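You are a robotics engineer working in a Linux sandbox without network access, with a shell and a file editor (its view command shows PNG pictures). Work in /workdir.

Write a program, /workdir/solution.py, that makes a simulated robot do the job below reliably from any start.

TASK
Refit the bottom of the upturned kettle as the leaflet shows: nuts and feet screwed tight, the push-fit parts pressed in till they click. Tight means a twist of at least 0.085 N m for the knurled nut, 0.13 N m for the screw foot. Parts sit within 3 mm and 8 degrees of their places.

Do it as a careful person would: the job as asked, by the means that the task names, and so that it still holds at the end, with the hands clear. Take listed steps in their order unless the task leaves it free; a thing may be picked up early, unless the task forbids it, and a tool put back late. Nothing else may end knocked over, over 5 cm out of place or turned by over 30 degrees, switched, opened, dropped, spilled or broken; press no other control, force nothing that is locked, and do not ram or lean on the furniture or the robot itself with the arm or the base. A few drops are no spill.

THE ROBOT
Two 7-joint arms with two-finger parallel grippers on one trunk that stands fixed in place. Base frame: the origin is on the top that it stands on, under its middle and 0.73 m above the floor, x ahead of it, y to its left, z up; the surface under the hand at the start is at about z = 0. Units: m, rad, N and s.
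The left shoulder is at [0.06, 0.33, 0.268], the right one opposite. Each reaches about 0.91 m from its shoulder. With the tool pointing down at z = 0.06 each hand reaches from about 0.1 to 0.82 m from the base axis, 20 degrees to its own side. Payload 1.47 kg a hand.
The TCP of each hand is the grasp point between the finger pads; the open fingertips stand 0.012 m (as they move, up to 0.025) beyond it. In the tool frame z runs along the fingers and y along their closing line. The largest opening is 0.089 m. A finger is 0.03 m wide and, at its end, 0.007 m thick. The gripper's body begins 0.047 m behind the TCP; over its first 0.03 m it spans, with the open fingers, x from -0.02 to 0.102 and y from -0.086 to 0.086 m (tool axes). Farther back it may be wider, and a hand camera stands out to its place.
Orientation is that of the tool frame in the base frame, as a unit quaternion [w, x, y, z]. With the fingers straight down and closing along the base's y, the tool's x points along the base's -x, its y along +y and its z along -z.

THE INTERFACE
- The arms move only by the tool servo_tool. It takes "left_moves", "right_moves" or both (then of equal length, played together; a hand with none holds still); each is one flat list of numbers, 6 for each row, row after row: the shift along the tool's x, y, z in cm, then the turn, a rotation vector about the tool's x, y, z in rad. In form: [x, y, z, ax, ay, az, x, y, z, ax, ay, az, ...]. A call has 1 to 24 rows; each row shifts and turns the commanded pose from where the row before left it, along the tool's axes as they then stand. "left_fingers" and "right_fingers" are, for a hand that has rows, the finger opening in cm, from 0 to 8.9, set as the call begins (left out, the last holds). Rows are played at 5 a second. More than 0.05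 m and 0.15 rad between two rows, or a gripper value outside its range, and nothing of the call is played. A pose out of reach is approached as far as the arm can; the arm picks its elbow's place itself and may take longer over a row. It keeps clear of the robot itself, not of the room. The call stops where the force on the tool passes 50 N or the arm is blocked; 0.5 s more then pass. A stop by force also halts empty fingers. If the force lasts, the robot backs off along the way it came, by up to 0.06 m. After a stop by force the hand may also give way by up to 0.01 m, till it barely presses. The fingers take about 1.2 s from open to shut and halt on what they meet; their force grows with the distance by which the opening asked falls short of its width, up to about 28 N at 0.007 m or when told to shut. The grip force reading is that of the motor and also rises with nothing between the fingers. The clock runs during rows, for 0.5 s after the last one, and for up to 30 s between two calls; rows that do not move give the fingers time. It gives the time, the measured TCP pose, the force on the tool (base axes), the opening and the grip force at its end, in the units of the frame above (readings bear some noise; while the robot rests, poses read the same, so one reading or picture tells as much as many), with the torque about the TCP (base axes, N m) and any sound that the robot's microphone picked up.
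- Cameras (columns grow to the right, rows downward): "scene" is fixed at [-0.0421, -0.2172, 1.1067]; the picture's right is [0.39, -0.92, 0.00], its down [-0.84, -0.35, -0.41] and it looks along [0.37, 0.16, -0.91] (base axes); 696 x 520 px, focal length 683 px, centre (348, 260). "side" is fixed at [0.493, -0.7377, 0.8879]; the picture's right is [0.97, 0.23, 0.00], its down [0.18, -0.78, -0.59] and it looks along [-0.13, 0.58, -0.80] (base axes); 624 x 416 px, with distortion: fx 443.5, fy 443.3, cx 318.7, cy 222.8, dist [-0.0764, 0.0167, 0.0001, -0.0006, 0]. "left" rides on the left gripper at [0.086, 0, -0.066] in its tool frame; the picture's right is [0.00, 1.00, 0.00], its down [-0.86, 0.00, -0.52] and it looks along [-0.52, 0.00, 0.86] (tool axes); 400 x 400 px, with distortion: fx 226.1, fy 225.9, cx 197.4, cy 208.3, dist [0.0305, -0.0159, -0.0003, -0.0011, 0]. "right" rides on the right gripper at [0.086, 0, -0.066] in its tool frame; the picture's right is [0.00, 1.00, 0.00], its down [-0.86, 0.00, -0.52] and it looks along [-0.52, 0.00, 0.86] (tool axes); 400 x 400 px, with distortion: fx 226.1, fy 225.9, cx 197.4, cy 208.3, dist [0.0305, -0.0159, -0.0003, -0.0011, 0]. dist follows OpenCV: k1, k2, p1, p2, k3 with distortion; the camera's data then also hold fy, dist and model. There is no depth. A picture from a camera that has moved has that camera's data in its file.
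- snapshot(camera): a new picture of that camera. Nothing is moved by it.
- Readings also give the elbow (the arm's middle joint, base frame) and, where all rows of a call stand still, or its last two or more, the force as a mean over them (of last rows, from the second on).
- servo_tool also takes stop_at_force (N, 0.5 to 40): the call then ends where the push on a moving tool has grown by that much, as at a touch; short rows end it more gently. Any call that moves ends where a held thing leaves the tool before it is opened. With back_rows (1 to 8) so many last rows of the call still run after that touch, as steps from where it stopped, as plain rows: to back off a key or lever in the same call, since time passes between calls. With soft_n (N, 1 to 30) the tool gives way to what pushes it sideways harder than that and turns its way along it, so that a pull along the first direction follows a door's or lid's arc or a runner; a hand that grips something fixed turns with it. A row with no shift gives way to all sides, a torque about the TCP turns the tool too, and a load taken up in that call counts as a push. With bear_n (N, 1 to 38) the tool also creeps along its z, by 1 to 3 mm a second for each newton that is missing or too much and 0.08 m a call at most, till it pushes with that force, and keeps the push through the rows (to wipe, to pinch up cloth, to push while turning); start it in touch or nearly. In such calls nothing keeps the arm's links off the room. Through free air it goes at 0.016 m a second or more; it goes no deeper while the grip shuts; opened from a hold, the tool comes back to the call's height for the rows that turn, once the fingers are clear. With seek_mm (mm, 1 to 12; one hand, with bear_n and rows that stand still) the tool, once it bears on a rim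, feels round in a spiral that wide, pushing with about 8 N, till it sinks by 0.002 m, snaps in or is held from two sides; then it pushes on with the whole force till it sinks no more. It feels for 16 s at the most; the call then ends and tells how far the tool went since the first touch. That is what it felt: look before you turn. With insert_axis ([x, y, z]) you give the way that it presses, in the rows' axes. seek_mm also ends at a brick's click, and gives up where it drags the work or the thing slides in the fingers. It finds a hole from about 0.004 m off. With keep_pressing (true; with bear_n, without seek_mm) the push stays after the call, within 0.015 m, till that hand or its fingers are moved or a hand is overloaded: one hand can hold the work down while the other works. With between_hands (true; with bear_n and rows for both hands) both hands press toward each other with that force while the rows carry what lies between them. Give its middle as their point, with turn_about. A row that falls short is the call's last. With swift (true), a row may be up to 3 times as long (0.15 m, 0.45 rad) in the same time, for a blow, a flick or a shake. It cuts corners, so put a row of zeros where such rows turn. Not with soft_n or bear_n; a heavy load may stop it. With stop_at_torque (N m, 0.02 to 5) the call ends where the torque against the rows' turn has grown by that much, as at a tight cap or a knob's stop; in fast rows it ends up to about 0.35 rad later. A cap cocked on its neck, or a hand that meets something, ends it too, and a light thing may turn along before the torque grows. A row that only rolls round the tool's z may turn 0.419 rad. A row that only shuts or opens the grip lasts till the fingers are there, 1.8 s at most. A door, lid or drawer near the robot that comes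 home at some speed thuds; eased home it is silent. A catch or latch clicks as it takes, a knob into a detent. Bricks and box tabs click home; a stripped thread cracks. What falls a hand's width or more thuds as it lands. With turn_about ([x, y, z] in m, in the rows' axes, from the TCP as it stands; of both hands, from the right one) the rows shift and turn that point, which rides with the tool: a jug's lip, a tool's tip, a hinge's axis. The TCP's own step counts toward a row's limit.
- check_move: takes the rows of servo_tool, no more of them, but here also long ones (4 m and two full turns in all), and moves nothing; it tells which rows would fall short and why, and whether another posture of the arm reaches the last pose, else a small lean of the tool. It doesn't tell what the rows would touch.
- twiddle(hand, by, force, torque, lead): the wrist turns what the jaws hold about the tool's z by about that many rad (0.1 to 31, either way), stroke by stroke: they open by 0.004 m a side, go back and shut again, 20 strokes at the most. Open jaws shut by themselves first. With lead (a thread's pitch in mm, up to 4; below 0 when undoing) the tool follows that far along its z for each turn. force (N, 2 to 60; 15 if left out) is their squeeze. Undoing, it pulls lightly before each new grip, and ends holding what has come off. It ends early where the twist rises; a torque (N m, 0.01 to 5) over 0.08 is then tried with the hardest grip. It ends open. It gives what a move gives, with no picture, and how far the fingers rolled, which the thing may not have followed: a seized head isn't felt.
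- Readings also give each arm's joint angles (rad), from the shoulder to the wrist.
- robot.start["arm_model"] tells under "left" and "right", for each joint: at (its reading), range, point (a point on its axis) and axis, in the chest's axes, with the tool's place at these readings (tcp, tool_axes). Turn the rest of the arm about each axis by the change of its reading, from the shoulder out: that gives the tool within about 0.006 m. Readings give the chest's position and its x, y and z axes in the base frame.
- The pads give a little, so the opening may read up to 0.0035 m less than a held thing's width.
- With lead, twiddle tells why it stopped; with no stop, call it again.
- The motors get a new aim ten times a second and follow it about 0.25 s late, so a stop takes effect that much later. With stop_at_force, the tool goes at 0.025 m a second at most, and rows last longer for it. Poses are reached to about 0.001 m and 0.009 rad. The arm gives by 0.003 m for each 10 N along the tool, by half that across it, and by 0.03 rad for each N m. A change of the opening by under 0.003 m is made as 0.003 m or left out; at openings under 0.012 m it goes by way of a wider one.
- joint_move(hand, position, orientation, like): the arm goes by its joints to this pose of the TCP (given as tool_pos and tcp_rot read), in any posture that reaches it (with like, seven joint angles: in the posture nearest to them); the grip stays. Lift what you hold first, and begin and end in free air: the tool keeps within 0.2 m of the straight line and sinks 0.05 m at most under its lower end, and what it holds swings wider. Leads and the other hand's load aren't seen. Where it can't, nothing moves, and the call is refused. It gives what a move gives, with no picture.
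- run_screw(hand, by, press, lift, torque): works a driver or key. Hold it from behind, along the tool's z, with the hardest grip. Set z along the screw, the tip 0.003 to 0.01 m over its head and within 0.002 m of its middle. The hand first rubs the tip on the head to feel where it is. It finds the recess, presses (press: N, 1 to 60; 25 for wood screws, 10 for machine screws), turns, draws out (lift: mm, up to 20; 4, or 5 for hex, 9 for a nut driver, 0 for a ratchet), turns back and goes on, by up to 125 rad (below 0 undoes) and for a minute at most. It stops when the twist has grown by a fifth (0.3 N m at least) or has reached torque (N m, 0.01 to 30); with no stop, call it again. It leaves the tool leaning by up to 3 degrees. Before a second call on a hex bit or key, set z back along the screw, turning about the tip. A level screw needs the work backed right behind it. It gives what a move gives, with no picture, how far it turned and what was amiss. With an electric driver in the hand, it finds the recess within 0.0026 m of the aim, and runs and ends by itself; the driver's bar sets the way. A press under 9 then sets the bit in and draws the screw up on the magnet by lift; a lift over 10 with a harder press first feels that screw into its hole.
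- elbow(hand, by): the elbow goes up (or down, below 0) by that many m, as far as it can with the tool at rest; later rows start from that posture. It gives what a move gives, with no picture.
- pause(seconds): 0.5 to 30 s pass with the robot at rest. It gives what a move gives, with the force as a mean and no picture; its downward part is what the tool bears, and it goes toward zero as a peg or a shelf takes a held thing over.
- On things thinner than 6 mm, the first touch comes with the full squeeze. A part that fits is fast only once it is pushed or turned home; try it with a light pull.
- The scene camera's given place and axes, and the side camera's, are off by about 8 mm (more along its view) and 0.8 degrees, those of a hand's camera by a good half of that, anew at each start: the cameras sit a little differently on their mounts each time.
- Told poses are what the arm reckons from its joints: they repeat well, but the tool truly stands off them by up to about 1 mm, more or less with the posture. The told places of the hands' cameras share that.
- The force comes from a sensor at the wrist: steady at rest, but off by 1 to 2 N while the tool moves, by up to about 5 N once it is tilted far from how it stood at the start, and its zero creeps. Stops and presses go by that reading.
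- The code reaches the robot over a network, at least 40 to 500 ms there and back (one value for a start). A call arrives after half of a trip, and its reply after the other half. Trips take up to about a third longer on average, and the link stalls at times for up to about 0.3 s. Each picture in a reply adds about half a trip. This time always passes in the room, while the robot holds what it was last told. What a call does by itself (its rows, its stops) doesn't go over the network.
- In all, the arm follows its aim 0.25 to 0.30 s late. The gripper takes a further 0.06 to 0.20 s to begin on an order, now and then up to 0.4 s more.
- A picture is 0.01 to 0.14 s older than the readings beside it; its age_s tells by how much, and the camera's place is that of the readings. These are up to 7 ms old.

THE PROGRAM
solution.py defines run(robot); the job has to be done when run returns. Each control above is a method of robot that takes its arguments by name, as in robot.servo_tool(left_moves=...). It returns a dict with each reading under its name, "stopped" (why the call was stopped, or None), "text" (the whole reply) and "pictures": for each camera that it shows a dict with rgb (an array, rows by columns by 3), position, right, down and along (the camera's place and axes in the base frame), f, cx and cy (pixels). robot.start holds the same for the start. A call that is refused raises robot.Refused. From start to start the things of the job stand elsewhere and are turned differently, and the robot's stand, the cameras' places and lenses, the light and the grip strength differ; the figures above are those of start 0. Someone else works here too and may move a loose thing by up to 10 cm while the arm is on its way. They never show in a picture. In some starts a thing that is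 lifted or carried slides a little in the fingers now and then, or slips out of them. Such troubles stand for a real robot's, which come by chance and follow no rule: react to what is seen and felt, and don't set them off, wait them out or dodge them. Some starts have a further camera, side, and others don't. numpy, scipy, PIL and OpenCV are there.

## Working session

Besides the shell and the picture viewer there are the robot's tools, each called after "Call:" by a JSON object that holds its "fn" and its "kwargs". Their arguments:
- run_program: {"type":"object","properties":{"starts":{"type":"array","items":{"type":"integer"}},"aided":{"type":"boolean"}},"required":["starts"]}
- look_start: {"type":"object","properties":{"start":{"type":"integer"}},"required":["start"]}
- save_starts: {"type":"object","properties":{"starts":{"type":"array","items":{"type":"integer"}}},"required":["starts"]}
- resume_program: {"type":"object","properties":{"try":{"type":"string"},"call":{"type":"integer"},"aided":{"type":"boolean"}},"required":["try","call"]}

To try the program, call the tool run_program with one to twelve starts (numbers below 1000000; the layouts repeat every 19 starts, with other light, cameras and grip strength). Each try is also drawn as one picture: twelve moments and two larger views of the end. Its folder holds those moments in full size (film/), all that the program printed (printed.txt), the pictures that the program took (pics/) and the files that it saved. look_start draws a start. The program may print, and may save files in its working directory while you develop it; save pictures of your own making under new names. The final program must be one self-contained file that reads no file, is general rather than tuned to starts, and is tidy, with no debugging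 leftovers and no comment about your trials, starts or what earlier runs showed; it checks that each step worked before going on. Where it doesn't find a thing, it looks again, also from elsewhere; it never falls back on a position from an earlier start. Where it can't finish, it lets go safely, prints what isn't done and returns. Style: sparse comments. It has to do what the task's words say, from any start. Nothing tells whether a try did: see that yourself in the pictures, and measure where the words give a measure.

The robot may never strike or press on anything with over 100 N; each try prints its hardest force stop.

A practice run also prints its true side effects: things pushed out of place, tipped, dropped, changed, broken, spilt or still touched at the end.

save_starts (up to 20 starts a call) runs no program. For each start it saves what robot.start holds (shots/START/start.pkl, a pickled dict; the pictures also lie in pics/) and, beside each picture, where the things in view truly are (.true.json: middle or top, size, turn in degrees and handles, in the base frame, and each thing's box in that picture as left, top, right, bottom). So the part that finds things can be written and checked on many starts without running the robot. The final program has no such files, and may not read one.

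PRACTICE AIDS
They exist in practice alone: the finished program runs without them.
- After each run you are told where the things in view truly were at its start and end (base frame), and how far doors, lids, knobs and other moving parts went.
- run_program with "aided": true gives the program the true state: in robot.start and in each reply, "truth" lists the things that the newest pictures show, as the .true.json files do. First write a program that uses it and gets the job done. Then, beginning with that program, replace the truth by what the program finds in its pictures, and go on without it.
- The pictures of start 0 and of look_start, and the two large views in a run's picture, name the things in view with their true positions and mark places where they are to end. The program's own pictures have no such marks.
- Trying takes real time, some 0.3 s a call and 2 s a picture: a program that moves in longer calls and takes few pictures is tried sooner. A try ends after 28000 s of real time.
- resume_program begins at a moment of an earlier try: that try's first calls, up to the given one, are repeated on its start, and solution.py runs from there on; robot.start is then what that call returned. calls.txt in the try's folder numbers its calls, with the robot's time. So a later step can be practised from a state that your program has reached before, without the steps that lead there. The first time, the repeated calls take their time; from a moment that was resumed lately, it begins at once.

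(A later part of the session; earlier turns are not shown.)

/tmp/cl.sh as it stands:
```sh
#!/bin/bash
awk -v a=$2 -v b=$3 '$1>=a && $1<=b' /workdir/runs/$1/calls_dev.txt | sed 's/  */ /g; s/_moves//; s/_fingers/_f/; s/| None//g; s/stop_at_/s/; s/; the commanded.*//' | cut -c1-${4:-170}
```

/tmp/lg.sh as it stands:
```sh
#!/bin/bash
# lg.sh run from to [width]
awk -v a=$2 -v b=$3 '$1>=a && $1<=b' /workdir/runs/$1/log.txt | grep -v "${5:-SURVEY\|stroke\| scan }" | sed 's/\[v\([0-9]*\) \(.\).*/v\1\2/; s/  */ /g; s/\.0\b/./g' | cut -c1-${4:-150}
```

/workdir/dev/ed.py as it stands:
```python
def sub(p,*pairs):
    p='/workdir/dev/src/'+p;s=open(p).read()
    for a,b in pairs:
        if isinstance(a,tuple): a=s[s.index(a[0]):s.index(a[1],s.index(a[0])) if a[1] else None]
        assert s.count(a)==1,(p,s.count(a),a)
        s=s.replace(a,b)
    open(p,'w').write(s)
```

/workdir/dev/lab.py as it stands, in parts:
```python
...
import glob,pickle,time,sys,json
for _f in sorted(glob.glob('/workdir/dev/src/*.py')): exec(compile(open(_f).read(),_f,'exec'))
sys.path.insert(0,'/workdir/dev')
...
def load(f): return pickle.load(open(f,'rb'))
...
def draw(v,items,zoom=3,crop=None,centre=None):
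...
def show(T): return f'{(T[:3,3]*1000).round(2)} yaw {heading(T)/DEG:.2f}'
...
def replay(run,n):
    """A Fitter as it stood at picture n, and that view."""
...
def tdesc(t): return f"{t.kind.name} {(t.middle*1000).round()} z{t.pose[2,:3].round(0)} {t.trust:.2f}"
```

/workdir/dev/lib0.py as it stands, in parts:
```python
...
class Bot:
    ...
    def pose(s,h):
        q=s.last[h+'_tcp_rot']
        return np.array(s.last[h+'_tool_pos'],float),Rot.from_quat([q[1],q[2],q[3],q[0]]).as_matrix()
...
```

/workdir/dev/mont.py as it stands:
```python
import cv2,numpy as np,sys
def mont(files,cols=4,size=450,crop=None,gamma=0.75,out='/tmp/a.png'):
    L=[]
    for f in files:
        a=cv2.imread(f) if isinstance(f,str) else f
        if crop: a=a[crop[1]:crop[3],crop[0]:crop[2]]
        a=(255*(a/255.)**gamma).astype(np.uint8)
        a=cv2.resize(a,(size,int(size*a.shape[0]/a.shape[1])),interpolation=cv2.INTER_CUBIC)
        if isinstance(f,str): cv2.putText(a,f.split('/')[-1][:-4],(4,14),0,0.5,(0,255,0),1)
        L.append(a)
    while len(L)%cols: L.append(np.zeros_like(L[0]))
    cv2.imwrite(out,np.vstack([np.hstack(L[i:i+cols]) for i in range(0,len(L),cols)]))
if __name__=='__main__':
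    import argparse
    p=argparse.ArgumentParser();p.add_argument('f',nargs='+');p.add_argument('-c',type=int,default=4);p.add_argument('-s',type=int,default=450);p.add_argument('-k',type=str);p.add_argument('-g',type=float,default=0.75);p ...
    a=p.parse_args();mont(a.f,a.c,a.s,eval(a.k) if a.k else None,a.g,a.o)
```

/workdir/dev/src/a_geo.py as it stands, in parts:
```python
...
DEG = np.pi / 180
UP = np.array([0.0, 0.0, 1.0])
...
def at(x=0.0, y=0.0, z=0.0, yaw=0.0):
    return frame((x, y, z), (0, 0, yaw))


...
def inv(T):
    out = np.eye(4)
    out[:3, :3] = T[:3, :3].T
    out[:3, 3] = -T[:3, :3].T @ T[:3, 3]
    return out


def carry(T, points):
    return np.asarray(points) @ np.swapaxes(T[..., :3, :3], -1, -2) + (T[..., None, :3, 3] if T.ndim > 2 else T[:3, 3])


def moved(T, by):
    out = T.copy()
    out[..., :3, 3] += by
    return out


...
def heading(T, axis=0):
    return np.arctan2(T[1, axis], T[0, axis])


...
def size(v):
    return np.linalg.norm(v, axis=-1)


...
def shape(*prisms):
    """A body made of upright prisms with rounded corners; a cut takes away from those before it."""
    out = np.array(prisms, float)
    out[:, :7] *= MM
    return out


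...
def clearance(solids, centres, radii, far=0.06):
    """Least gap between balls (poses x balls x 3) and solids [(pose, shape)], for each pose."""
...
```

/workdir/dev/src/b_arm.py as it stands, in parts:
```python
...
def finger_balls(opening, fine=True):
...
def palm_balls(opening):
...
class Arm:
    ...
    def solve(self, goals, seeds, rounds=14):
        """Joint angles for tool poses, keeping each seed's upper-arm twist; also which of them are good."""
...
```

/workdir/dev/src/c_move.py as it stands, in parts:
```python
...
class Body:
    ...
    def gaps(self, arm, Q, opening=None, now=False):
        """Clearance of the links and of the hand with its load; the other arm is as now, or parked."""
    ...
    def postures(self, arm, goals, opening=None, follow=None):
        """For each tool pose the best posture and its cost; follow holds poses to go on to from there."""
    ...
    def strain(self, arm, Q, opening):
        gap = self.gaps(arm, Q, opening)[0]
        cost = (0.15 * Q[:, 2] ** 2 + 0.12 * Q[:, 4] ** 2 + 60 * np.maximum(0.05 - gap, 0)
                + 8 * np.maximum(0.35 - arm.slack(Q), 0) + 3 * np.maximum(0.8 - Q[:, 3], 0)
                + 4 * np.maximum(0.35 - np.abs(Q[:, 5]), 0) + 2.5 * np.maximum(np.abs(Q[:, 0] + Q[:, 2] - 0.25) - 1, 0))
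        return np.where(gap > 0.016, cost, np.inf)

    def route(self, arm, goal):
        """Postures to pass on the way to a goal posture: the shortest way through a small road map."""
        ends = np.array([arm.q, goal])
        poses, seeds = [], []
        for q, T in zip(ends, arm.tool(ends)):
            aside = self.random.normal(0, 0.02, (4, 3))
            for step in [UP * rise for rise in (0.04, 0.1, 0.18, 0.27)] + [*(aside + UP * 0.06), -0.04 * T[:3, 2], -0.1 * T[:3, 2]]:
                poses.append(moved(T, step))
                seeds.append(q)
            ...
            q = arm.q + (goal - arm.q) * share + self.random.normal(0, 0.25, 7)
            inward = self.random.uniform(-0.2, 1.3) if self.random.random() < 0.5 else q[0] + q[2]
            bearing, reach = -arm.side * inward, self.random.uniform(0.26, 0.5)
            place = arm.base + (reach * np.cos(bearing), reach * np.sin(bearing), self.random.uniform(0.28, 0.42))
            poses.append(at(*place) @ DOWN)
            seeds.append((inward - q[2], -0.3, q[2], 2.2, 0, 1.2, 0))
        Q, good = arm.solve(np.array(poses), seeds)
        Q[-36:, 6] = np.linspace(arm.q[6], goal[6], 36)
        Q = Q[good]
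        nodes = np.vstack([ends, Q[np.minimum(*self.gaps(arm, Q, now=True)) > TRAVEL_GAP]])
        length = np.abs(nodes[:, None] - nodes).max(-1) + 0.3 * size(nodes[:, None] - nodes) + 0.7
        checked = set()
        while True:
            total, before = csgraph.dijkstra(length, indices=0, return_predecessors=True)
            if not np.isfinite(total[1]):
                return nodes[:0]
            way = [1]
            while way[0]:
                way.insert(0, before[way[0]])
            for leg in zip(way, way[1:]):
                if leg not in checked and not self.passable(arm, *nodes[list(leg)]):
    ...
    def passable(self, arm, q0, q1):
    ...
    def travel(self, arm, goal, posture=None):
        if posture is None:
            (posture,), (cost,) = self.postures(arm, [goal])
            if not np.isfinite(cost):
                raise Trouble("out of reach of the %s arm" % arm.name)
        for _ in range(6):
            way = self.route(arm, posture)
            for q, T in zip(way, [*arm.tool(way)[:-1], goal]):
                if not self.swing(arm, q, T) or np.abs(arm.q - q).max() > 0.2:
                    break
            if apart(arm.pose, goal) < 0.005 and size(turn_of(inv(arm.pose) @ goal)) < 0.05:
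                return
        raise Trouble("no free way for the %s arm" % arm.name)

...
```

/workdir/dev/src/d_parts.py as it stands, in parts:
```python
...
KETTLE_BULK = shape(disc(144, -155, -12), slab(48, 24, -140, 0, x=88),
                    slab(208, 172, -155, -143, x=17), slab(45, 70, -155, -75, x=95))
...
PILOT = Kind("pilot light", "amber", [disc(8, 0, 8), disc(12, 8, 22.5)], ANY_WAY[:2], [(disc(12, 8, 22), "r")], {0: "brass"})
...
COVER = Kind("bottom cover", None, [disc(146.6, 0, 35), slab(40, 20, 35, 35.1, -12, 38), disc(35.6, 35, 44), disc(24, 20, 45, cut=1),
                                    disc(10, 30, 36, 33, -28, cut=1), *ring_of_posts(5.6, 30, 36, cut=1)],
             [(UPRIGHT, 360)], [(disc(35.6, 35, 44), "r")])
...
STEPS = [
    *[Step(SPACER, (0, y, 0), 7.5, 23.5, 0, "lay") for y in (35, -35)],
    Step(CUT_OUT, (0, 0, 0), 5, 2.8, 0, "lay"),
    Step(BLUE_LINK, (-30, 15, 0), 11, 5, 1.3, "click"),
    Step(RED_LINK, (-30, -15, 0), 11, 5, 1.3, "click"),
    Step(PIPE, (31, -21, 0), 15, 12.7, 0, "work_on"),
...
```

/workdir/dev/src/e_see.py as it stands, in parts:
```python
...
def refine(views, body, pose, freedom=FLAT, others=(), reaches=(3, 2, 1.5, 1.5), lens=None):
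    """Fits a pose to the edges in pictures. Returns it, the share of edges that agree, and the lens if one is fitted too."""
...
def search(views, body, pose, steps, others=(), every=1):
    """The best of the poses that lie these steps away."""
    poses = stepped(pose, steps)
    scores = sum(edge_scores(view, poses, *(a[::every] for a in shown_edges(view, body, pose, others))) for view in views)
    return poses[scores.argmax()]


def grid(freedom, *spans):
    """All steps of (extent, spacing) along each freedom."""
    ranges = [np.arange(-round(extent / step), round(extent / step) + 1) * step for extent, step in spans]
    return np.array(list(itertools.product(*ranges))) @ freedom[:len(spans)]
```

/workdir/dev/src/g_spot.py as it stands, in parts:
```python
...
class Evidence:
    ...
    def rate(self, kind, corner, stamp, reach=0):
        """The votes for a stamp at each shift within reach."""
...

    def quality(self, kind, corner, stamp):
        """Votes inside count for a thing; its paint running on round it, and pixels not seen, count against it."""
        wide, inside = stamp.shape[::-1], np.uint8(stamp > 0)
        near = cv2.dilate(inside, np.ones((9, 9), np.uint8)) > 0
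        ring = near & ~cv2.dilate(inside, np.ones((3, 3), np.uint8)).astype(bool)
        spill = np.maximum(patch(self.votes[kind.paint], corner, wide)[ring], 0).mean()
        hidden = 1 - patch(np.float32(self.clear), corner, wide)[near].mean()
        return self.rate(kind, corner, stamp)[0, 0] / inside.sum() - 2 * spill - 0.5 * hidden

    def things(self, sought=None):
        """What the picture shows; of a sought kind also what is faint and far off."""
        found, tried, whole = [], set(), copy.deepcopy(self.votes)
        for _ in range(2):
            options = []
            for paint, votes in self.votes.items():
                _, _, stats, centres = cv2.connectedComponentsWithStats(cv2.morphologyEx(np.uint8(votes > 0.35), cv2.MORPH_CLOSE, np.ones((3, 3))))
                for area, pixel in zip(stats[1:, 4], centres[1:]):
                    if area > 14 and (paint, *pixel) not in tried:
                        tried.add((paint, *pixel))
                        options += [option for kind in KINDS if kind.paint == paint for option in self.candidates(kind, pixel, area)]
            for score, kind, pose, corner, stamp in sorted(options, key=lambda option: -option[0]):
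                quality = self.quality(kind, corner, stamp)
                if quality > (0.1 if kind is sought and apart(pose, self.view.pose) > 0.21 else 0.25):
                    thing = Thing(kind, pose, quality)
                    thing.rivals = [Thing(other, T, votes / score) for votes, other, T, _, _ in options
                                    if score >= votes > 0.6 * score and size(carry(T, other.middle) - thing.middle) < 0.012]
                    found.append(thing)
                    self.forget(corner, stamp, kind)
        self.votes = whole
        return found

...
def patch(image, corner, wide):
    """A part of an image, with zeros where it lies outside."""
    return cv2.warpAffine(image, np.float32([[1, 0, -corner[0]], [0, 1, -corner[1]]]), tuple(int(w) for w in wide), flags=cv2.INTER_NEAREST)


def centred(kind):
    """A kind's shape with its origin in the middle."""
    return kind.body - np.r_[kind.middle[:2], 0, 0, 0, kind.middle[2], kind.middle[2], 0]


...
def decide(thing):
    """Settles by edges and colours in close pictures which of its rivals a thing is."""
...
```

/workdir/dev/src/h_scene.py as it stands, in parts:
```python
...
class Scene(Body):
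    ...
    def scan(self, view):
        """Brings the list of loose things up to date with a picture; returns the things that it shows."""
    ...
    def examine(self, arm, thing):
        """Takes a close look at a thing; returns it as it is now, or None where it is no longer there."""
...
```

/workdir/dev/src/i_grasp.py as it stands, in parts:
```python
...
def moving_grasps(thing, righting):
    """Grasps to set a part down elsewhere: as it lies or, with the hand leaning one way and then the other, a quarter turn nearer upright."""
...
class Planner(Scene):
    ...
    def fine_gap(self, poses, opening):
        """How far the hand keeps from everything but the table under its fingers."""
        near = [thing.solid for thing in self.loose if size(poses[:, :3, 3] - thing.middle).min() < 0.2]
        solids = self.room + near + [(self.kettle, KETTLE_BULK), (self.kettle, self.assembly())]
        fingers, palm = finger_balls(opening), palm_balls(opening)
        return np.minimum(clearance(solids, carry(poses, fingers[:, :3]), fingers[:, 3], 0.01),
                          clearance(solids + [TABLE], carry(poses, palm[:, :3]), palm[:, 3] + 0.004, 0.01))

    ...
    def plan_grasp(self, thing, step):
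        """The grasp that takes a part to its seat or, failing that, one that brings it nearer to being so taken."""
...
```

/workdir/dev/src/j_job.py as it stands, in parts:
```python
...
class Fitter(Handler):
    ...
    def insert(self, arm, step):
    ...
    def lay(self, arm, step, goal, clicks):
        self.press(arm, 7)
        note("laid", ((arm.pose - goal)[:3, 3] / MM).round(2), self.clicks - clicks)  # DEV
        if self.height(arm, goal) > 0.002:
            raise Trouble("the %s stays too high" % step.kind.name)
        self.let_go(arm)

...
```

View /tmp/a.png

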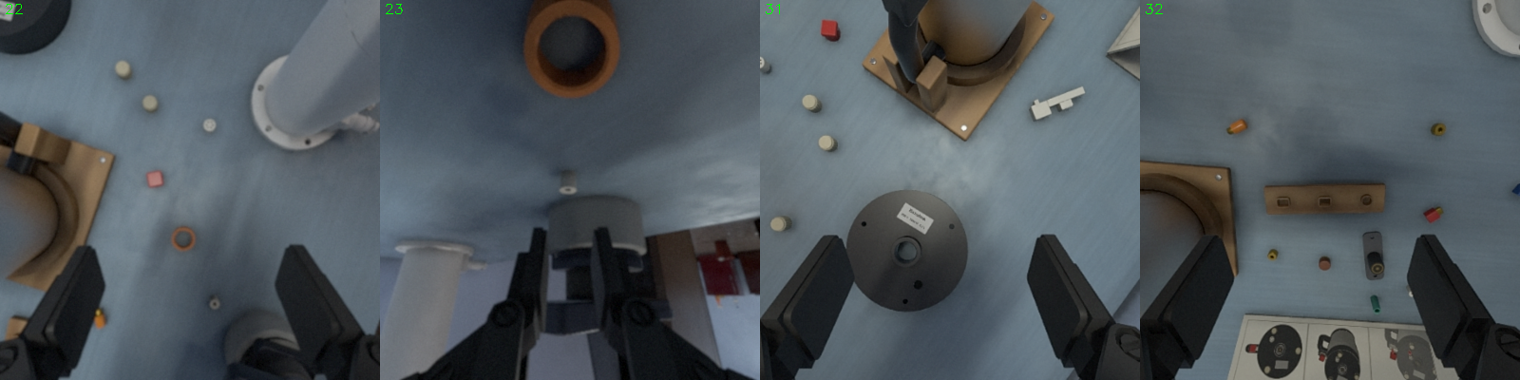

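```bash
cd /workdir; /tmp/lg.sh 034_start18 221 236 400 'stroke' | head -12; grep -h "spacer" runs/034_start18/log.txt | grep scan | sed "s/^ *\([0-9.]*\).*\(('ceramic spacer'[^)]*)\).*/\1 \2/" ; python - <<'E'
import sys;sys.path.insert(0,'/workdir/dev')
from lab import *
for n in range(1,33):
    p=load(f'/workdir/runs/034_start18/v{n:03d}.pkl')
    t=[(q['centre'],q['tilt']) for q in p['truth'] or [] if 'spacer' in q['name']]
    if n in(1,10,20,30,31,32): print(n,t)
b,v=replay('034_start18',32);print(show(b.leaflet),show(b.kettle),[tdesc(t) for t in b.loose])
E
```

```text
 221.7 134 v030l
 221.7 134 kettle [356.73 -70.28] -88.93 0.55
 221.7 134 STEP ceramic spacer
 221.7 134 SURVEY right 387 left 1547 87
 229.3 138 v031r
 229.3 138 scan [('bottom cover', [463., -341., 22.], 0.7), ('switch arm', [507., -68., 5.], 0.49)]
 229.3 138 SURVEY right 329 left 1256 86
 235.3 142 v032r
 235.3 142 scan [('holder', [303., 139., 8.], 0.43), ('ceramic spacer', [584., 12., 7.], 0.05)]
 235.3 142 TROUBLE no way to take the ceramic spacer
 235.3 142 STEP ceramic spacer
 235.3 142 TROUBLE no way to take the ceramic spacer
66.5 ('ceramic spacer', [445.0, 289.0, 7.0], 0.39)
98.8 ('ceramic spacer', [81.0, -41.0, 7.0], 0.55)
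158.1 ('ceramic spacer', [81.0, -41.0, 7.0], 0.58)
188.4 ('ceramic spacer', [160.0, -19.0, 7.0], 0.65)
235.3 ('ceramic spacer', [584.0, 12.0, 7.0], 0.05)
1 [([0.082, -0.04, 0.007], 0), ([0.446, 0.288, 0.007], 0)]
10 [([0.082, -0.04, 0.007], 0), ([0.446, 0.288, 0.007], 0)]
20 [([0.082, -0.04, 0.007], 0), ([0.446, 0.288, 0.007], 0)]
30 [([0.39, -0.07, 0.161], 0), ([0.446, 0.288, 0.007], 0)]
31 [([0.39, -0.07, 0.161], 0), ([0.446, 0.288, 0.007], 0)]
32 [([0.39, -0.07, 0.161], 0), ([0.446, 0.288, 0.007], 0)]
[523. 239.   0.] yaw -0.29 [356.73 -70.28 154.7 ] yaw -88.93 ['knurled nut [397.  70.   5.] z[0. 0. 1.] 0.54', 'holder [304. 140.   8.] z[0. 0. 1.] 0.39', 'thermal cut-out [408. 147.   7.] z[0. 0. 1.] 0.39', 'red link [313. 290.   6.] z[0. 1. 0.] 0.49', 'knurled nut [203. 267.   5.] z[0. 0. 1.] 0.46', 'switch paddle [ 210. -170.    6.] z[0. 0. 1.] 0.55', 'kettle control [394. 219.  15.] z[0. 0. 1.] 0.43', 'vent cap [447. 287.   7.] z[0. 0. 1.] 0.38', 'steam pipe [475. 233.  13.] z[0. 0. 1.] 0.28', 'blue link [267. 397.  12.] z[0. 0. 1.] 0.48', 'screw foot [ 294. -294.    7.] z[0. 0. 1.] 0.58', 'screw foot [ 309. -418.    7.] z[0. 0. 1.] 0.63', 'screw foot [ 249. -264.    7.] z[0. 0. 1.] 0.55', 'vent cap [ 165. -263.    7.] z[0. 0. 1.] 0.62', 'coupler seal [ 150. -109.    5.] z[0. 0. 1.] 0.63', 'pilot light [220.  29.   6.] z[0. 1. 0.] 0.51', 'bottom cover [ 463. -341.   22.] z[0. 0. 1.] 0.70', 'switch arm [507. -68.   5.] z[0. 1. 0.] 0.49']
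```

```bash
cd /workdir; grep -h "no free way" runs/03[34]_*/log.txt runs/03[34]_*/printed.txt | cut -c1-100; /tmp/lg.sh 034_start14 255 290 130 'stroke\| scan '; /tmp/cl.sh 034_start14 268 292 110; tail -4 runs/034_start17/calls_dev.txt | cut -c1-120; tail -3 runs/034_start17/log.txt | cut -c1-100
```

```text
  283.4  154 TROUBLE no free way for the right arm
  283.4  154 TROUBLE no free way for the right arm
While clearing the hands: no free way for the left arm
 256.8 137 over [ 0.05 -0.16 7. ]
 258.9 138 down [ 0.45 -0.56 -0.7 ] limit 1.4
 262.1 141 laid [ 0.25 -0.56 -0.7 ] 0
 268.4 147 v029l
 268.4 147 kettle [404.3 -70.56] -90.44 0.61
 268.4 147 STEP blue link
 279.7 153 v030r
 279.7 153 decide 1 False [(1.03, 'blue link', [0., 1., 0.]), (0.92, 'blue link', [-1., 0., 0.])]
 279.7 153 plan blue link right cost 4.06 3.08 lean 54 [0. 0. 1.] [228.6 366.5 6. ] [0. 1. 0.]
 283.4 154 TROUBLE no free way for the right arm
 283.4 154 STEP blue link
 283.4 154 plan blue link right cost 4.16 3.36 lean 30 [0. 0. 1.] [228.6 366.5 6. ] [0. 1. 0.]
 268.4 146 pause l p [404. -70.5 255. ] w 23.3 g 0.1 F [-0.2 -0.2 0.2] M [ 0.01 -0.02 0.01] {'seconds': 0.5}  
 271.1 148 servo r p [ 285.9 -330.4 584.8] w 40.1 g 0.0 F [ 0.6 0. -0.1] M [-0.01 0.09 0. ] {'right': 1, 'righ
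 273.4 149 joint l p [285.8 330.6 585.4] w 23.3 g 0.0 F [-0.2 -0.1 0. ] M [ 0.01 -0.02 0.02] {}  
 275.3 150 joint r p [ 445.6 -132.3 381.1] w 40.1 g 0.0 F [0.8 0.1 0.4] M [-0.01 0.11 0. ] {}  
 278.4 151 joint r p [257. 350.3 97.9] w 40.1 g 0.1 F [0.4 0.3 0.2] M [-0.04 0.04 0.01] {}  
 279.7 152 pause r p [256.8 350.4 97.9] w 40.1 g 0.1 F [0.5 0.3 0.2] M [-0.04 0.06 0.02] {'seconds': 0.5}  
 283.4 154 servo r p [255.8 350.5 97.8] w 25.9 g 0.0 F [0.1 0. 0.5] M [-0.01 0. 0. ] {'right': 1, 'right_f': 2
 291.9 155 joint r p [232.5 350.8 81.4] w 25.9 g 0.1 F [0. 0.1 0.1] M [-0.01 -0.01 0. ] {}  
 1745.6 1107 pause l p [ 157.6 -168.4   99.3] w 24.5 g 0.0 F [ 1.  -0.3  0. ] M [ 0.05  0.14 -0.02] {'seconds': 0.5} | N
 1748.7 1109 joint l p [158.8 169.4 133.9] w 24.5 g 0.0 F [ 0.2  0.8 -0.4] M [-0.07  0.08  0.1 ] {} | None | None
 1749.7 1110 joint l p [138.5 172.7  99.3] w 24.5 g 0.0 F [0.3 0.5 0.1] M [-0.05  0.06  0.08] {} | None | None
 1750.8 1111 pause l p [138.5 172.7  99.3] w 24.5 g 0.1 F [0.2 0.7 0.1] M [-0.07  0.04  0.1 ] {'seconds': 0.5} | None | 
 1750.8 1112 [v159 left real 2319 cpu 167]
 1750.8 1112 scan []
 1750.8 1112 SURVEY left 14 left 121 61
```

```bash
cd /workdir; cat > /tmp/r2.py <<'E'
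import sys;sys.path.insert(0,'/workdir/dev')
from lab import *
b,v=replay('034_start17',159);arm=b.arms[0]
print(arm.q.round(2),b.arms[1].q.round(2),arm.parking,arm.pose[:3,:3].round(2),b.gaps(arm,arm.q[None],now=True))
q=np.r_[arm.parking[:6],np.clip(arm.q[6],-1.5,1.5)]
print(b.gaps(arm,q[None],now=True))
t=time.time();print([len(b.route(arm,q)) for _ in range(6)],time.time()-t)
T=arm.pose
for step in [UP*r for r in (.02,.04,.1,.18,.27)]+[-.04*T[:3,2],-.1*T[:3,2]]:
    Q,good=arm.solve(moved(T,step)[None],arm.q[None]);print(step.round(2),good,Q[0].round(2),np.round(b.gaps(arm,Q,now=True),3).ravel(),b.passable(arm,arm.q,Q[0]))
E
python /tmp/r2.py; tail -12 runs/034_start17/calls.txt | cut -c1-220
```

```text
[ 0.61  0.21  0.07  2.46 -2.85 -0.97  0.28] [-0.02 -0.45  0.01  1.35  0.    2.2   1.49] [ 0.   -0.45  0.    1.35  0.    2.2   0.  ] [[-0.84  0.18 -0.5 ]
 [ 0.16  0.98  0.09]
 [ 0.51 -0.   -0.86]] (array([0.06]), array([0.036]))
(array([0.029]), array([0.06]))
[0, 0, 0, 0, 0, 0] 0.7305419445037842
[0.   0.   0.02] [ True] [ 0.62  0.15  0.07  2.46 -2.86 -1.03  0.29] [0.053 0.055] True
[0.   0.   0.04] [ True] [ 0.62  0.1   0.07  2.45 -2.86 -1.09  0.31] [0.049 0.06 ] True
[0.  0.  0.1] [ True] [ 0.63 -0.04  0.07  2.4  -2.87 -1.27  0.37] [0.056 0.06 ] True
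[0.   0.   0.18] [ True] [ 0.64 -0.16  0.07  2.27 -2.87 -1.51  0.44] [0.05 0.06] True
[0.   0.   0.27] [False] [ 0.65 -0.21  0.07  2.05 -2.85 -1.66  0.52] [0.037 0.06 ] True
[ 0.02 -0.    0.03] [ True] [ 0.59  0.16  0.07  2.39 -2.88 -1.09  0.3 ] [0.06 0.06] True
[ 0.05 -0.01  0.09] [ True] [ 0.56  0.13  0.07  2.25 -2.91 -1.27  0.32] [0.06 0.06] True
1101 1734.3 s joint_move
1102 1735.4 s pause
1103 1735.5 s snapshot
1104 1740.3 s joint_move
1105 1742.0 s joint_move
1106 1744.5 s joint_move
1107 1745.6 s pause
1108 1745.7 s snapshot
1109 1748.7 s joint_move
1110 1749.7 s joint_move
1111 1750.8 s pause
1112 1750.9 s snapshot
```

```bash
cd /workdir; cat > /tmp/h3.py <<'E'
import sys;sys.path.insert(0,'/workdir/dev')
from lab import *
import re,collections
res=collections.defaultdict(list)
for run in sorted(sum((glob.glob('/workdir/runs/'+a) for a in sys.argv[1:]),[])):
    run=run.split('/')[-1];last=None
    for l in open(f'/workdir/runs/{run}/log.txt'):
        m=re.search(r'\[v(\d+)',l)
        if m: last=int(m[1])
        if 'in hand' in l:
            b,v=replay(run,last);arm=v.arm;held=arm.held;k=held.kind
            m=carry(arm.pose@held.pose,k.middle)
            c=[q for q in v.truth or [] if q['name']==k.name]
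            if not c: continue
            q=min(c,key=lambda q:size(np.array(q['centre'])-m));d=(np.array(q['centre'])-m)@arm.pose[:3,:3]*1000
            if size(d)>30: continue
            body,pose=centred(k),arm.pose@held.pose@at(*k.middle);x,y,z=arm.pose[:3,:3].T
            free=np.array([np.r_[x,0,0,0],np.r_[y,0,0,0],np.r_[0,0,0,z]])
            best=search([v],body,pose,grid(free,(.008,.0005),(.001,.0005)),every=1+3*(k is COVER))
            best,agree,_=refine([v],body,best,free[:2+bool(k.period)],reaches=(2,1.5,1.5,1.2))
            e=(best-pose)[:3,3]@arm.pose[:3,:3]*1000
            old=[float(s) for s in re.search(r'in hand \[([^\]]*)\]',l)[1].split()]
            res[k.name].append((d[0],d[1],d[2],e[0],e[1],old[0],agree))
for k,r in res.items():
    r=np.array(r);print(f'{k:16s} n{len(r):2d} true x {r[:,0].mean():5.2f}±{r[:,0].std():.2f} y ±{r[:,1].std():.2f} z {r[:,2].mean():5.2f}±{r[:,2].std():.2f} | fixed-true {(r[:,3]-r[:,0]).mean():5.2f}±{(r[:,3]-r[:,0]).std():.2f} max {abs(r[:,3]).max():.1f} y {(r[:,4]).mean():5.2f}±{r[:,4].std():.2f} | tilt-true {(r[:,5]-r[:,0]).mean():5.2f}±{(r[:,5]-r[:,0]).std():.2f} agree {r[:,6].min():.2f} {r[:,6].mean():.2f}')
E
python /tmp/h3.py '03[34]_*'
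```

```text
ceramic spacer   n17 true x -0.05±0.47 y ±0.46 z  0.26±0.66 | fixed-true -0.17±0.66 max 2.1 y -0.07±0.28 | tilt-true -0.06±0.72 agree 0.37 0.67
thermal cut-out  n 8 true x -0.50±0.58 y ±0.22 z -0.04±0.34 | fixed-true -0.64±0.71 max 1.7 y  0.11±0.35 | tilt-true -0.24±0.77 agree 0.61 0.68
blue link        n 8 true x -0.26±0.43 y ±0.42 z  0.00±0.39 | fixed-true -0.32±0.58 max 1.5 y  0.12±0.45 | tilt-true  0.33±1.28 agree 0.52 0.66
red link         n 8 true x  0.08±0.74 y ±0.28 z -0.07±0.36 | fixed-true -0.20±0.83 max 1.5 y  0.14±0.57 | tilt-true  2.10±4.17 agree 0.56 0.74
steam pipe       n10 true x -0.55±0.32 y ±0.37 z  0.35±0.45 | fixed-true  0.51±0.46 max 0.8 y -0.18±0.49 | tilt-true  0.39±0.35 agree 0.54 0.66
pilot light      n12 true x -0.26±0.72 y ±0.44 z -0.74±0.52 | fixed-true  0.29±0.65 max 1.9 y  0.21±0.55 | tilt-true  0.01±0.61 agree 0.55 0.63
kettle control   n 6 true x -0.24±0.57 y ±0.29 z  0.40±0.46 | fixed-true -0.07±0.64 max 0.9 y -0.22±0.24 | tilt-true -0.02±0.66 agree 0.58 0.69
knurled nut      n12 true x -0.40±0.87 y ±0.43 z  0.43±0.70 | fixed-true -0.24±1.33 max 2.1 y -0.11±0.38 | tilt-true -0.36±0.99 agree 0.52 0.64
coupler seal     n 6 true x -0.09±0.34 y ±0.44 z  0.28±0.41 | fixed-true -0.43±0.64 max 1.5 y -0.17±0.44 | tilt-true -0.34±0.59 agree 0.37 0.45
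switch arm       n 4 true x  0.03±0.57 y ±0.17 z  0.53±0.33 | fixed-true  0.67±0.92 max 2.7 y -0.01±0.19 | tilt-true  0.51±0.72 agree 0.50 0.73
bottom cover     n 4 true x -0.16±0.11 y ±0.28 z -0.10±0.12 | fixed-true  0.13±0.41 max 0.9 y -0.30±0.36 | tilt-true  0.12±0.32 agree 0.56 0.62
screw foot       n11 true x -0.65±0.80 y ±0.35 z  0.21±0.71 | fixed-true -0.12±1.28 max 3.1 y -0.24±0.30 | tilt-true  0.81±2.10 agree 0.46 0.52
switch paddle    n 4 true x -0.79±0.37 y ±0.29 z  0.08±0.61 | fixed-true  0.52±0.81 max 1.2 y  0.01±0.06 | tilt-true  0.97±0.98 agree 0.59 0.66
vent cap         n 1 true x -0.69±0.00 y ±0.00 z  0.04±0.00 | fixed-true  0.72±0.00 max 0.0 y  0.50±0.00 | tilt-true  0.74±0.00 agree 0.53 0.53
```

```bash
cd /workdir; cat dev/ed.py; grep -n "class Lost" -B6 -A6 dev/src/*.py | cut -c1-150; grep -c "top pressed" runs/03[34]_*/log.txt; grep -h "clicked" runs/03[34]_*/log.txt | awk '{$1="";$2="";print}' | sed 's/  */ /g' | sed 's/.*clicked \([0-9]\) \[\(.*\)\] \[\(.*\)\]/\1 \2 | \3/' | awk '{printf "%s:%s/%s ", $1,$4,$NF}'
```

```text
def sub(p,*pairs):
    p='/workdir/dev/src/'+p;s=open(p).read()
    for a,b in pairs:
        if isinstance(a,tuple): a=s[s.index(a[0]):s.index(a[1],s.index(a[0])) if a[1] else None]
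        assert s.count(a)==1,(p,s.count(a),a)
        s=s.replace(a,b)
    open(p,'w').write(s)
dev/src/a_geo.py-17-
dev/src/a_geo.py-18-
dev/src/a_geo.py-19-class Trouble(Exception):
dev/src/a_geo.py-20-    """Something went wrong that another try may mend."""
dev/src/a_geo.py-21-
dev/src/a_geo.py-22-
dev/src/a_geo.py:23:class Lost(Trouble):
dev/src/a_geo.py-24-    """Another try would not help."""
dev/src/a_geo.py-25-
dev/src/a_geo.py-26-
dev/src/a_geo.py-27-# ---------------------------------------------------------------- geometry
dev/src/a_geo.py-28-
dev/src/a_geo.py-29-def frame(place=(0, 0, 0), turn=(0, 0, 0)):
runs/033_start0/log.txt:1
runs/033_start1/log.txt:1
runs/033_start6/log.txt:1
runs/034_start14/log.txt:1
runs/034_start17/log.txt:1
runs/034_start18/log.txt:0
runs/034_start3/log.txt:1
runs/034_start7/log.txt:0
runs/034_start8/log.txt:0
1:-0.8/22.3 1:-0.7/29. 1:-1./14.2 1:-0.7/25.1 1:-0.7/19.5 1:2.7/0.8 1:-0.7/16.6 1:0.4/20. 1:0./22.5 1:-0.4/16.6 1:-0.7/27. 1:-1./15.1 1:0.4/7.5 1:0.5/14.6 1:0.7/16. 1:-0.4/27.1 1:-0.6/22.7 1:-1./11.5 1:-0.6/11.8 1:-0.9/11.8 1:-0./15.4 1:-0.9/22. 1:-0.6/28.4 1:-1./11.3 1:-0.48/23.9 1:-0.5/26.4 1:-0.6/14.1 1:-0.5/7.8 1:0.2/15.9 1:-0.1/23.2 1:-0.9/18.8 1:-0.7/16.9 1:-0.8/28.8 1:-0.3/21. 
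```

```bash
cd /workdir; python - <<'E'
import sys; sys.path.insert(0,'dev')
from ed import sub
sub('c_move.py',
 ("""        cost = (0.15 * Q[:, 2] ** 2 + 0.12 * Q[:, 4] ** 2 + 60""","""        cost = (0.15 * Q[:, 2] ** 2 + 0.12 * Q[:, 4] ** 2 + 3 * np.maximum(np.abs(Q[:, 4]) - 2, 0) + 60"""),
 ("""        Q = Q[good]
        nodes =""","""        Q = Q[good]
        wrists = Q[self.random.integers(len(Q), size=wide)]
        wrists[:, 4:] = arm.q[4:] + (goal - arm.q)[4:] * self.random.random((wide, 3))
        Q = np.vstack([Q, wrists])
        nodes ="""),
 ("def route(self, arm, goal):","def route(self, arm, goal, wide=0):"),
 ("""        for _ in range(6):
            way = self.route(arm, posture)""","""        for wide in 0, 0, 30, 60, 90, 120:
            way = self.route(arm, posture, wide)"""))
sub('g_spot.py',
 (("    def quality(self","    def things("),'''    def quality(self, kind, corner, stamp, lenient):
        """Votes inside count for a thing; its paint running on round it, and pixels not seen, count against it."""
        wide, inside = stamp.shape[::-1], np.uint8(stamp > 0)
        near = cv2.dilate(inside, np.ones((9, 9), np.uint8)) > 0
        ring = near & ~cv2.dilate(inside, np.ones((3, 3), np.uint8)).astype(bool)
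        spill = np.maximum(patch(self.votes[kind.paint], corner, wide)[ring], 0).mean()
        clear = patch(np.float32(self.clear), corner, wide)
        votes, shown = self.rate(kind, corner, stamp)[0, 0] / inside.sum(), clear[stamp > 0].mean()
        strict = votes - 2 * spill - 0.5 * (1 - clear[near].mean())
        return max(strict, 0.45 * (votes / max(shown, 0.45) - 2 * spill)) if lenient else strict

'''),
 ("quality = self.quality(kind, corner, stamp)","quality = self.quality(kind, corner, stamp, kind is sought)"))
E
cat > /tmp/r3.py <<'E'
import sys;sys.path.insert(0,'/workdir/dev')
from lab import *
for n in (67,68,69,70,71,72,73,74,75,76,77,78):
    b,v=replay('034_start8',n);b.sought=PILOT;b.loose=[t for t in b.loose if t.kind is not PILOT]
    f=[t for t in b.scan(v) if t.kind is PILOT];print(n,[tdesc(t) for t in f])
    if n==69:
        t=b.examine(v.arm,f[0]) if 0 else f[0]; decide(t) if t.evidence else 0
        print(tdesc(t),(t.middle*1000).round(1),heading(t.pose)/DEG,[q for q in v.truth if 'pilot' in q['name']])
        step=[s for s in STEPS if s.kind is PILOT][0]
        try: p=b.plan_grasp(t,step);print(p.arm.name,p.cost,p.tag.cost,p.goal[:3,2],p.tag.lay[2,:3])
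        except Trouble as e: print(e)
b,v=replay('034_start17',159);arm=b.arms[0]
q=np.r_[arm.parking[:6],np.clip(arm.q[6],-1.5,1.5)]
t=time.time();print([len(b.route(arm,q,w)) for w in (30,30,30,60,60,60,120)],time.time()-t)
E
python /tmp/r3.py
```

```text
67 ['pilot light [405.  60.  11.] z[0. 0. 1.] 0.11']
68 ['pilot light [404.  59.   6.] z[0. 1. 0.] 0.27']
69 ['pilot light [404.  59.   6.] z[0. 1. 0.] 0.29']
pilot light [404.  60.   6.] z[0. 1. 0.] 0.29 [404.3  59.6   6. ] -39.73078096530186 [{'name': 'pilot light', 'centre': [0.404, 0.059, 0.006], 'size': [0.012, 0.012, 0.024], 'yaw': -41.0, 'tilt': 91, 'foot_top_z': [-0.001, 0.013]}]
no way to take the pilot light
70 ['pilot light [404.  59.   6.] z[0. 1. 0.] 0.29']
71 ['pilot light [404.  59.   6.] z[0. 1. 0.] 0.29']
72 ['pilot light [404.  59.   6.] z[0. 1. 0.] 0.25']
73 ['pilot light [404.  59.   6.] z[0. 1. 0.] 0.24']
74 ['pilot light [405.  59.   6.] z[0. 1. 0.] 0.28']
75 ['pilot light [405.  59.   6.] z[0. 1. 0.] 0.28']
76 ['pilot light [405.  59.   6.] z[0. 1. 0.] 0.29']
77 ['pilot light [406.  61.  11.] z[0. 0. 1.] 0.14']
78 ['pilot light [404.  60.   6.] z[0. 1. 0.] 0.23']
[3, 3, 3, 3, 3, 3, 3] 1.1657037734985352
```

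```bash
cd /workdir; cat > /tmp/r4.py <<'E'
import sys;sys.path.insert(0,'/workdir/dev')
from lab import *
b,v=replay('034_start8',69);b.sought=PILOT;b.loose=[t for t in b.loose if t.kind is not PILOT]
t=[t for t in b.scan(v) if t.kind is PILOT][0]
print(carry(inv(b.kettle),t.middle)*1000)
b.loose.remove(t)
gs=list(moving_grasps(t,False));print(len(gs))
goals=np.array([t.pose@g.pose for g in gs])
op=.019
gap=b.fine_gap(goals,op)
f,p=finger_balls(op),palm_balls(op)
for i in np.argsort(-gap)[:10]:
    G=goals[i];K=[(b.kettle,KETTLE_BULK)]
    print(' lean',round(np.degrees(np.arccos(-G[2,2]))),'w',gs[i].width,'z',G[:3,2].round(2),'x',G[:3,0].round(2),round(gap[i]*1000,1),'fing',clearance(K,carry(G[None],f[:,:3]),f[:,3])*1000,'palm',clearance(K,carry(G[None],p[:,:3]),p[:,3])*1000,[ (b.postures(a,[G],op)[1].round(1)) for a in b.arms])
im=draw(v,[(b.kettle,KETTLE_BULK[2:3])],3,260,(200,140));cv2.imwrite('/tmp/a.png',im)
E
python /tmp/r4.py
```

```text
[ -96.276  -10.672 -148.7  ]
48
 lean 60 w 0.012 z [-0.49 -0.72 -0.5 ] x [-0.28 -0.41  0.87] -1.3 fing [-1.283] palm [29.686] [array([1.3]), array([inf])]
 lean 50 w 0.012 z [-0.43 -0.63 -0.64] x [-0.36 -0.53  0.77] -2.2 fing [-2.225] palm [13.419] [array([0.2]), array([inf])]
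 lean 35 w 0.012 z [-0.32 -0.47 -0.82] x [ 0.46  0.68 -0.57] -3.9 fing [-3.925] palm [22.787] [array([0.3]), array([0.2])]
 lean 20 w 0.012 z [-0.19 -0.28 -0.94] x [ 0.53  0.78 -0.34] -10.1 fing [-2.521] palm [-6.14] [array([1.4]), array([1.3])]
 lean 20 w 0.012 z [-0.19 -0.28 -0.94] x [ 0.53  0.78 -0.34] -10.2 fing [-4.635] palm [-6.227] [array([1.4]), array([1.3])]
 lean 60 w 0.0225 z [-0.72  0.49 -0.5 ] x [-0.41  0.28  0.87] -14.5 fing [-6.131] palm [-10.497] [array([inf]), array([inf])]
 lean 60 w 0.0225 z [-0.72  0.49 -0.5 ] x [-0.41  0.28  0.87] -14.6 fing [-6.289] palm [-10.644] [array([inf]), array([inf])]
 lean 50 w 0.0225 z [-0.63  0.43 -0.64] x [-0.53  0.36  0.77] -19.8 fing [-6.147] palm [-15.847] [array([2.4]), array([2.2])]
 lean 50 w 0.0225 z [-0.63  0.43 -0.64] x [-0.53  0.36  0.77] -20.5 fing [-6.129] palm [-16.538] [array([2.5]), array([2.3])]
 lean 60 w 0.0225 z [ 0.72 -0.49 -0.5 ] x [ 0.41 -0.28  0.87] -25.2 fing [-6.863] palm [-21.226] [array([inf]), array([1.6])]
```

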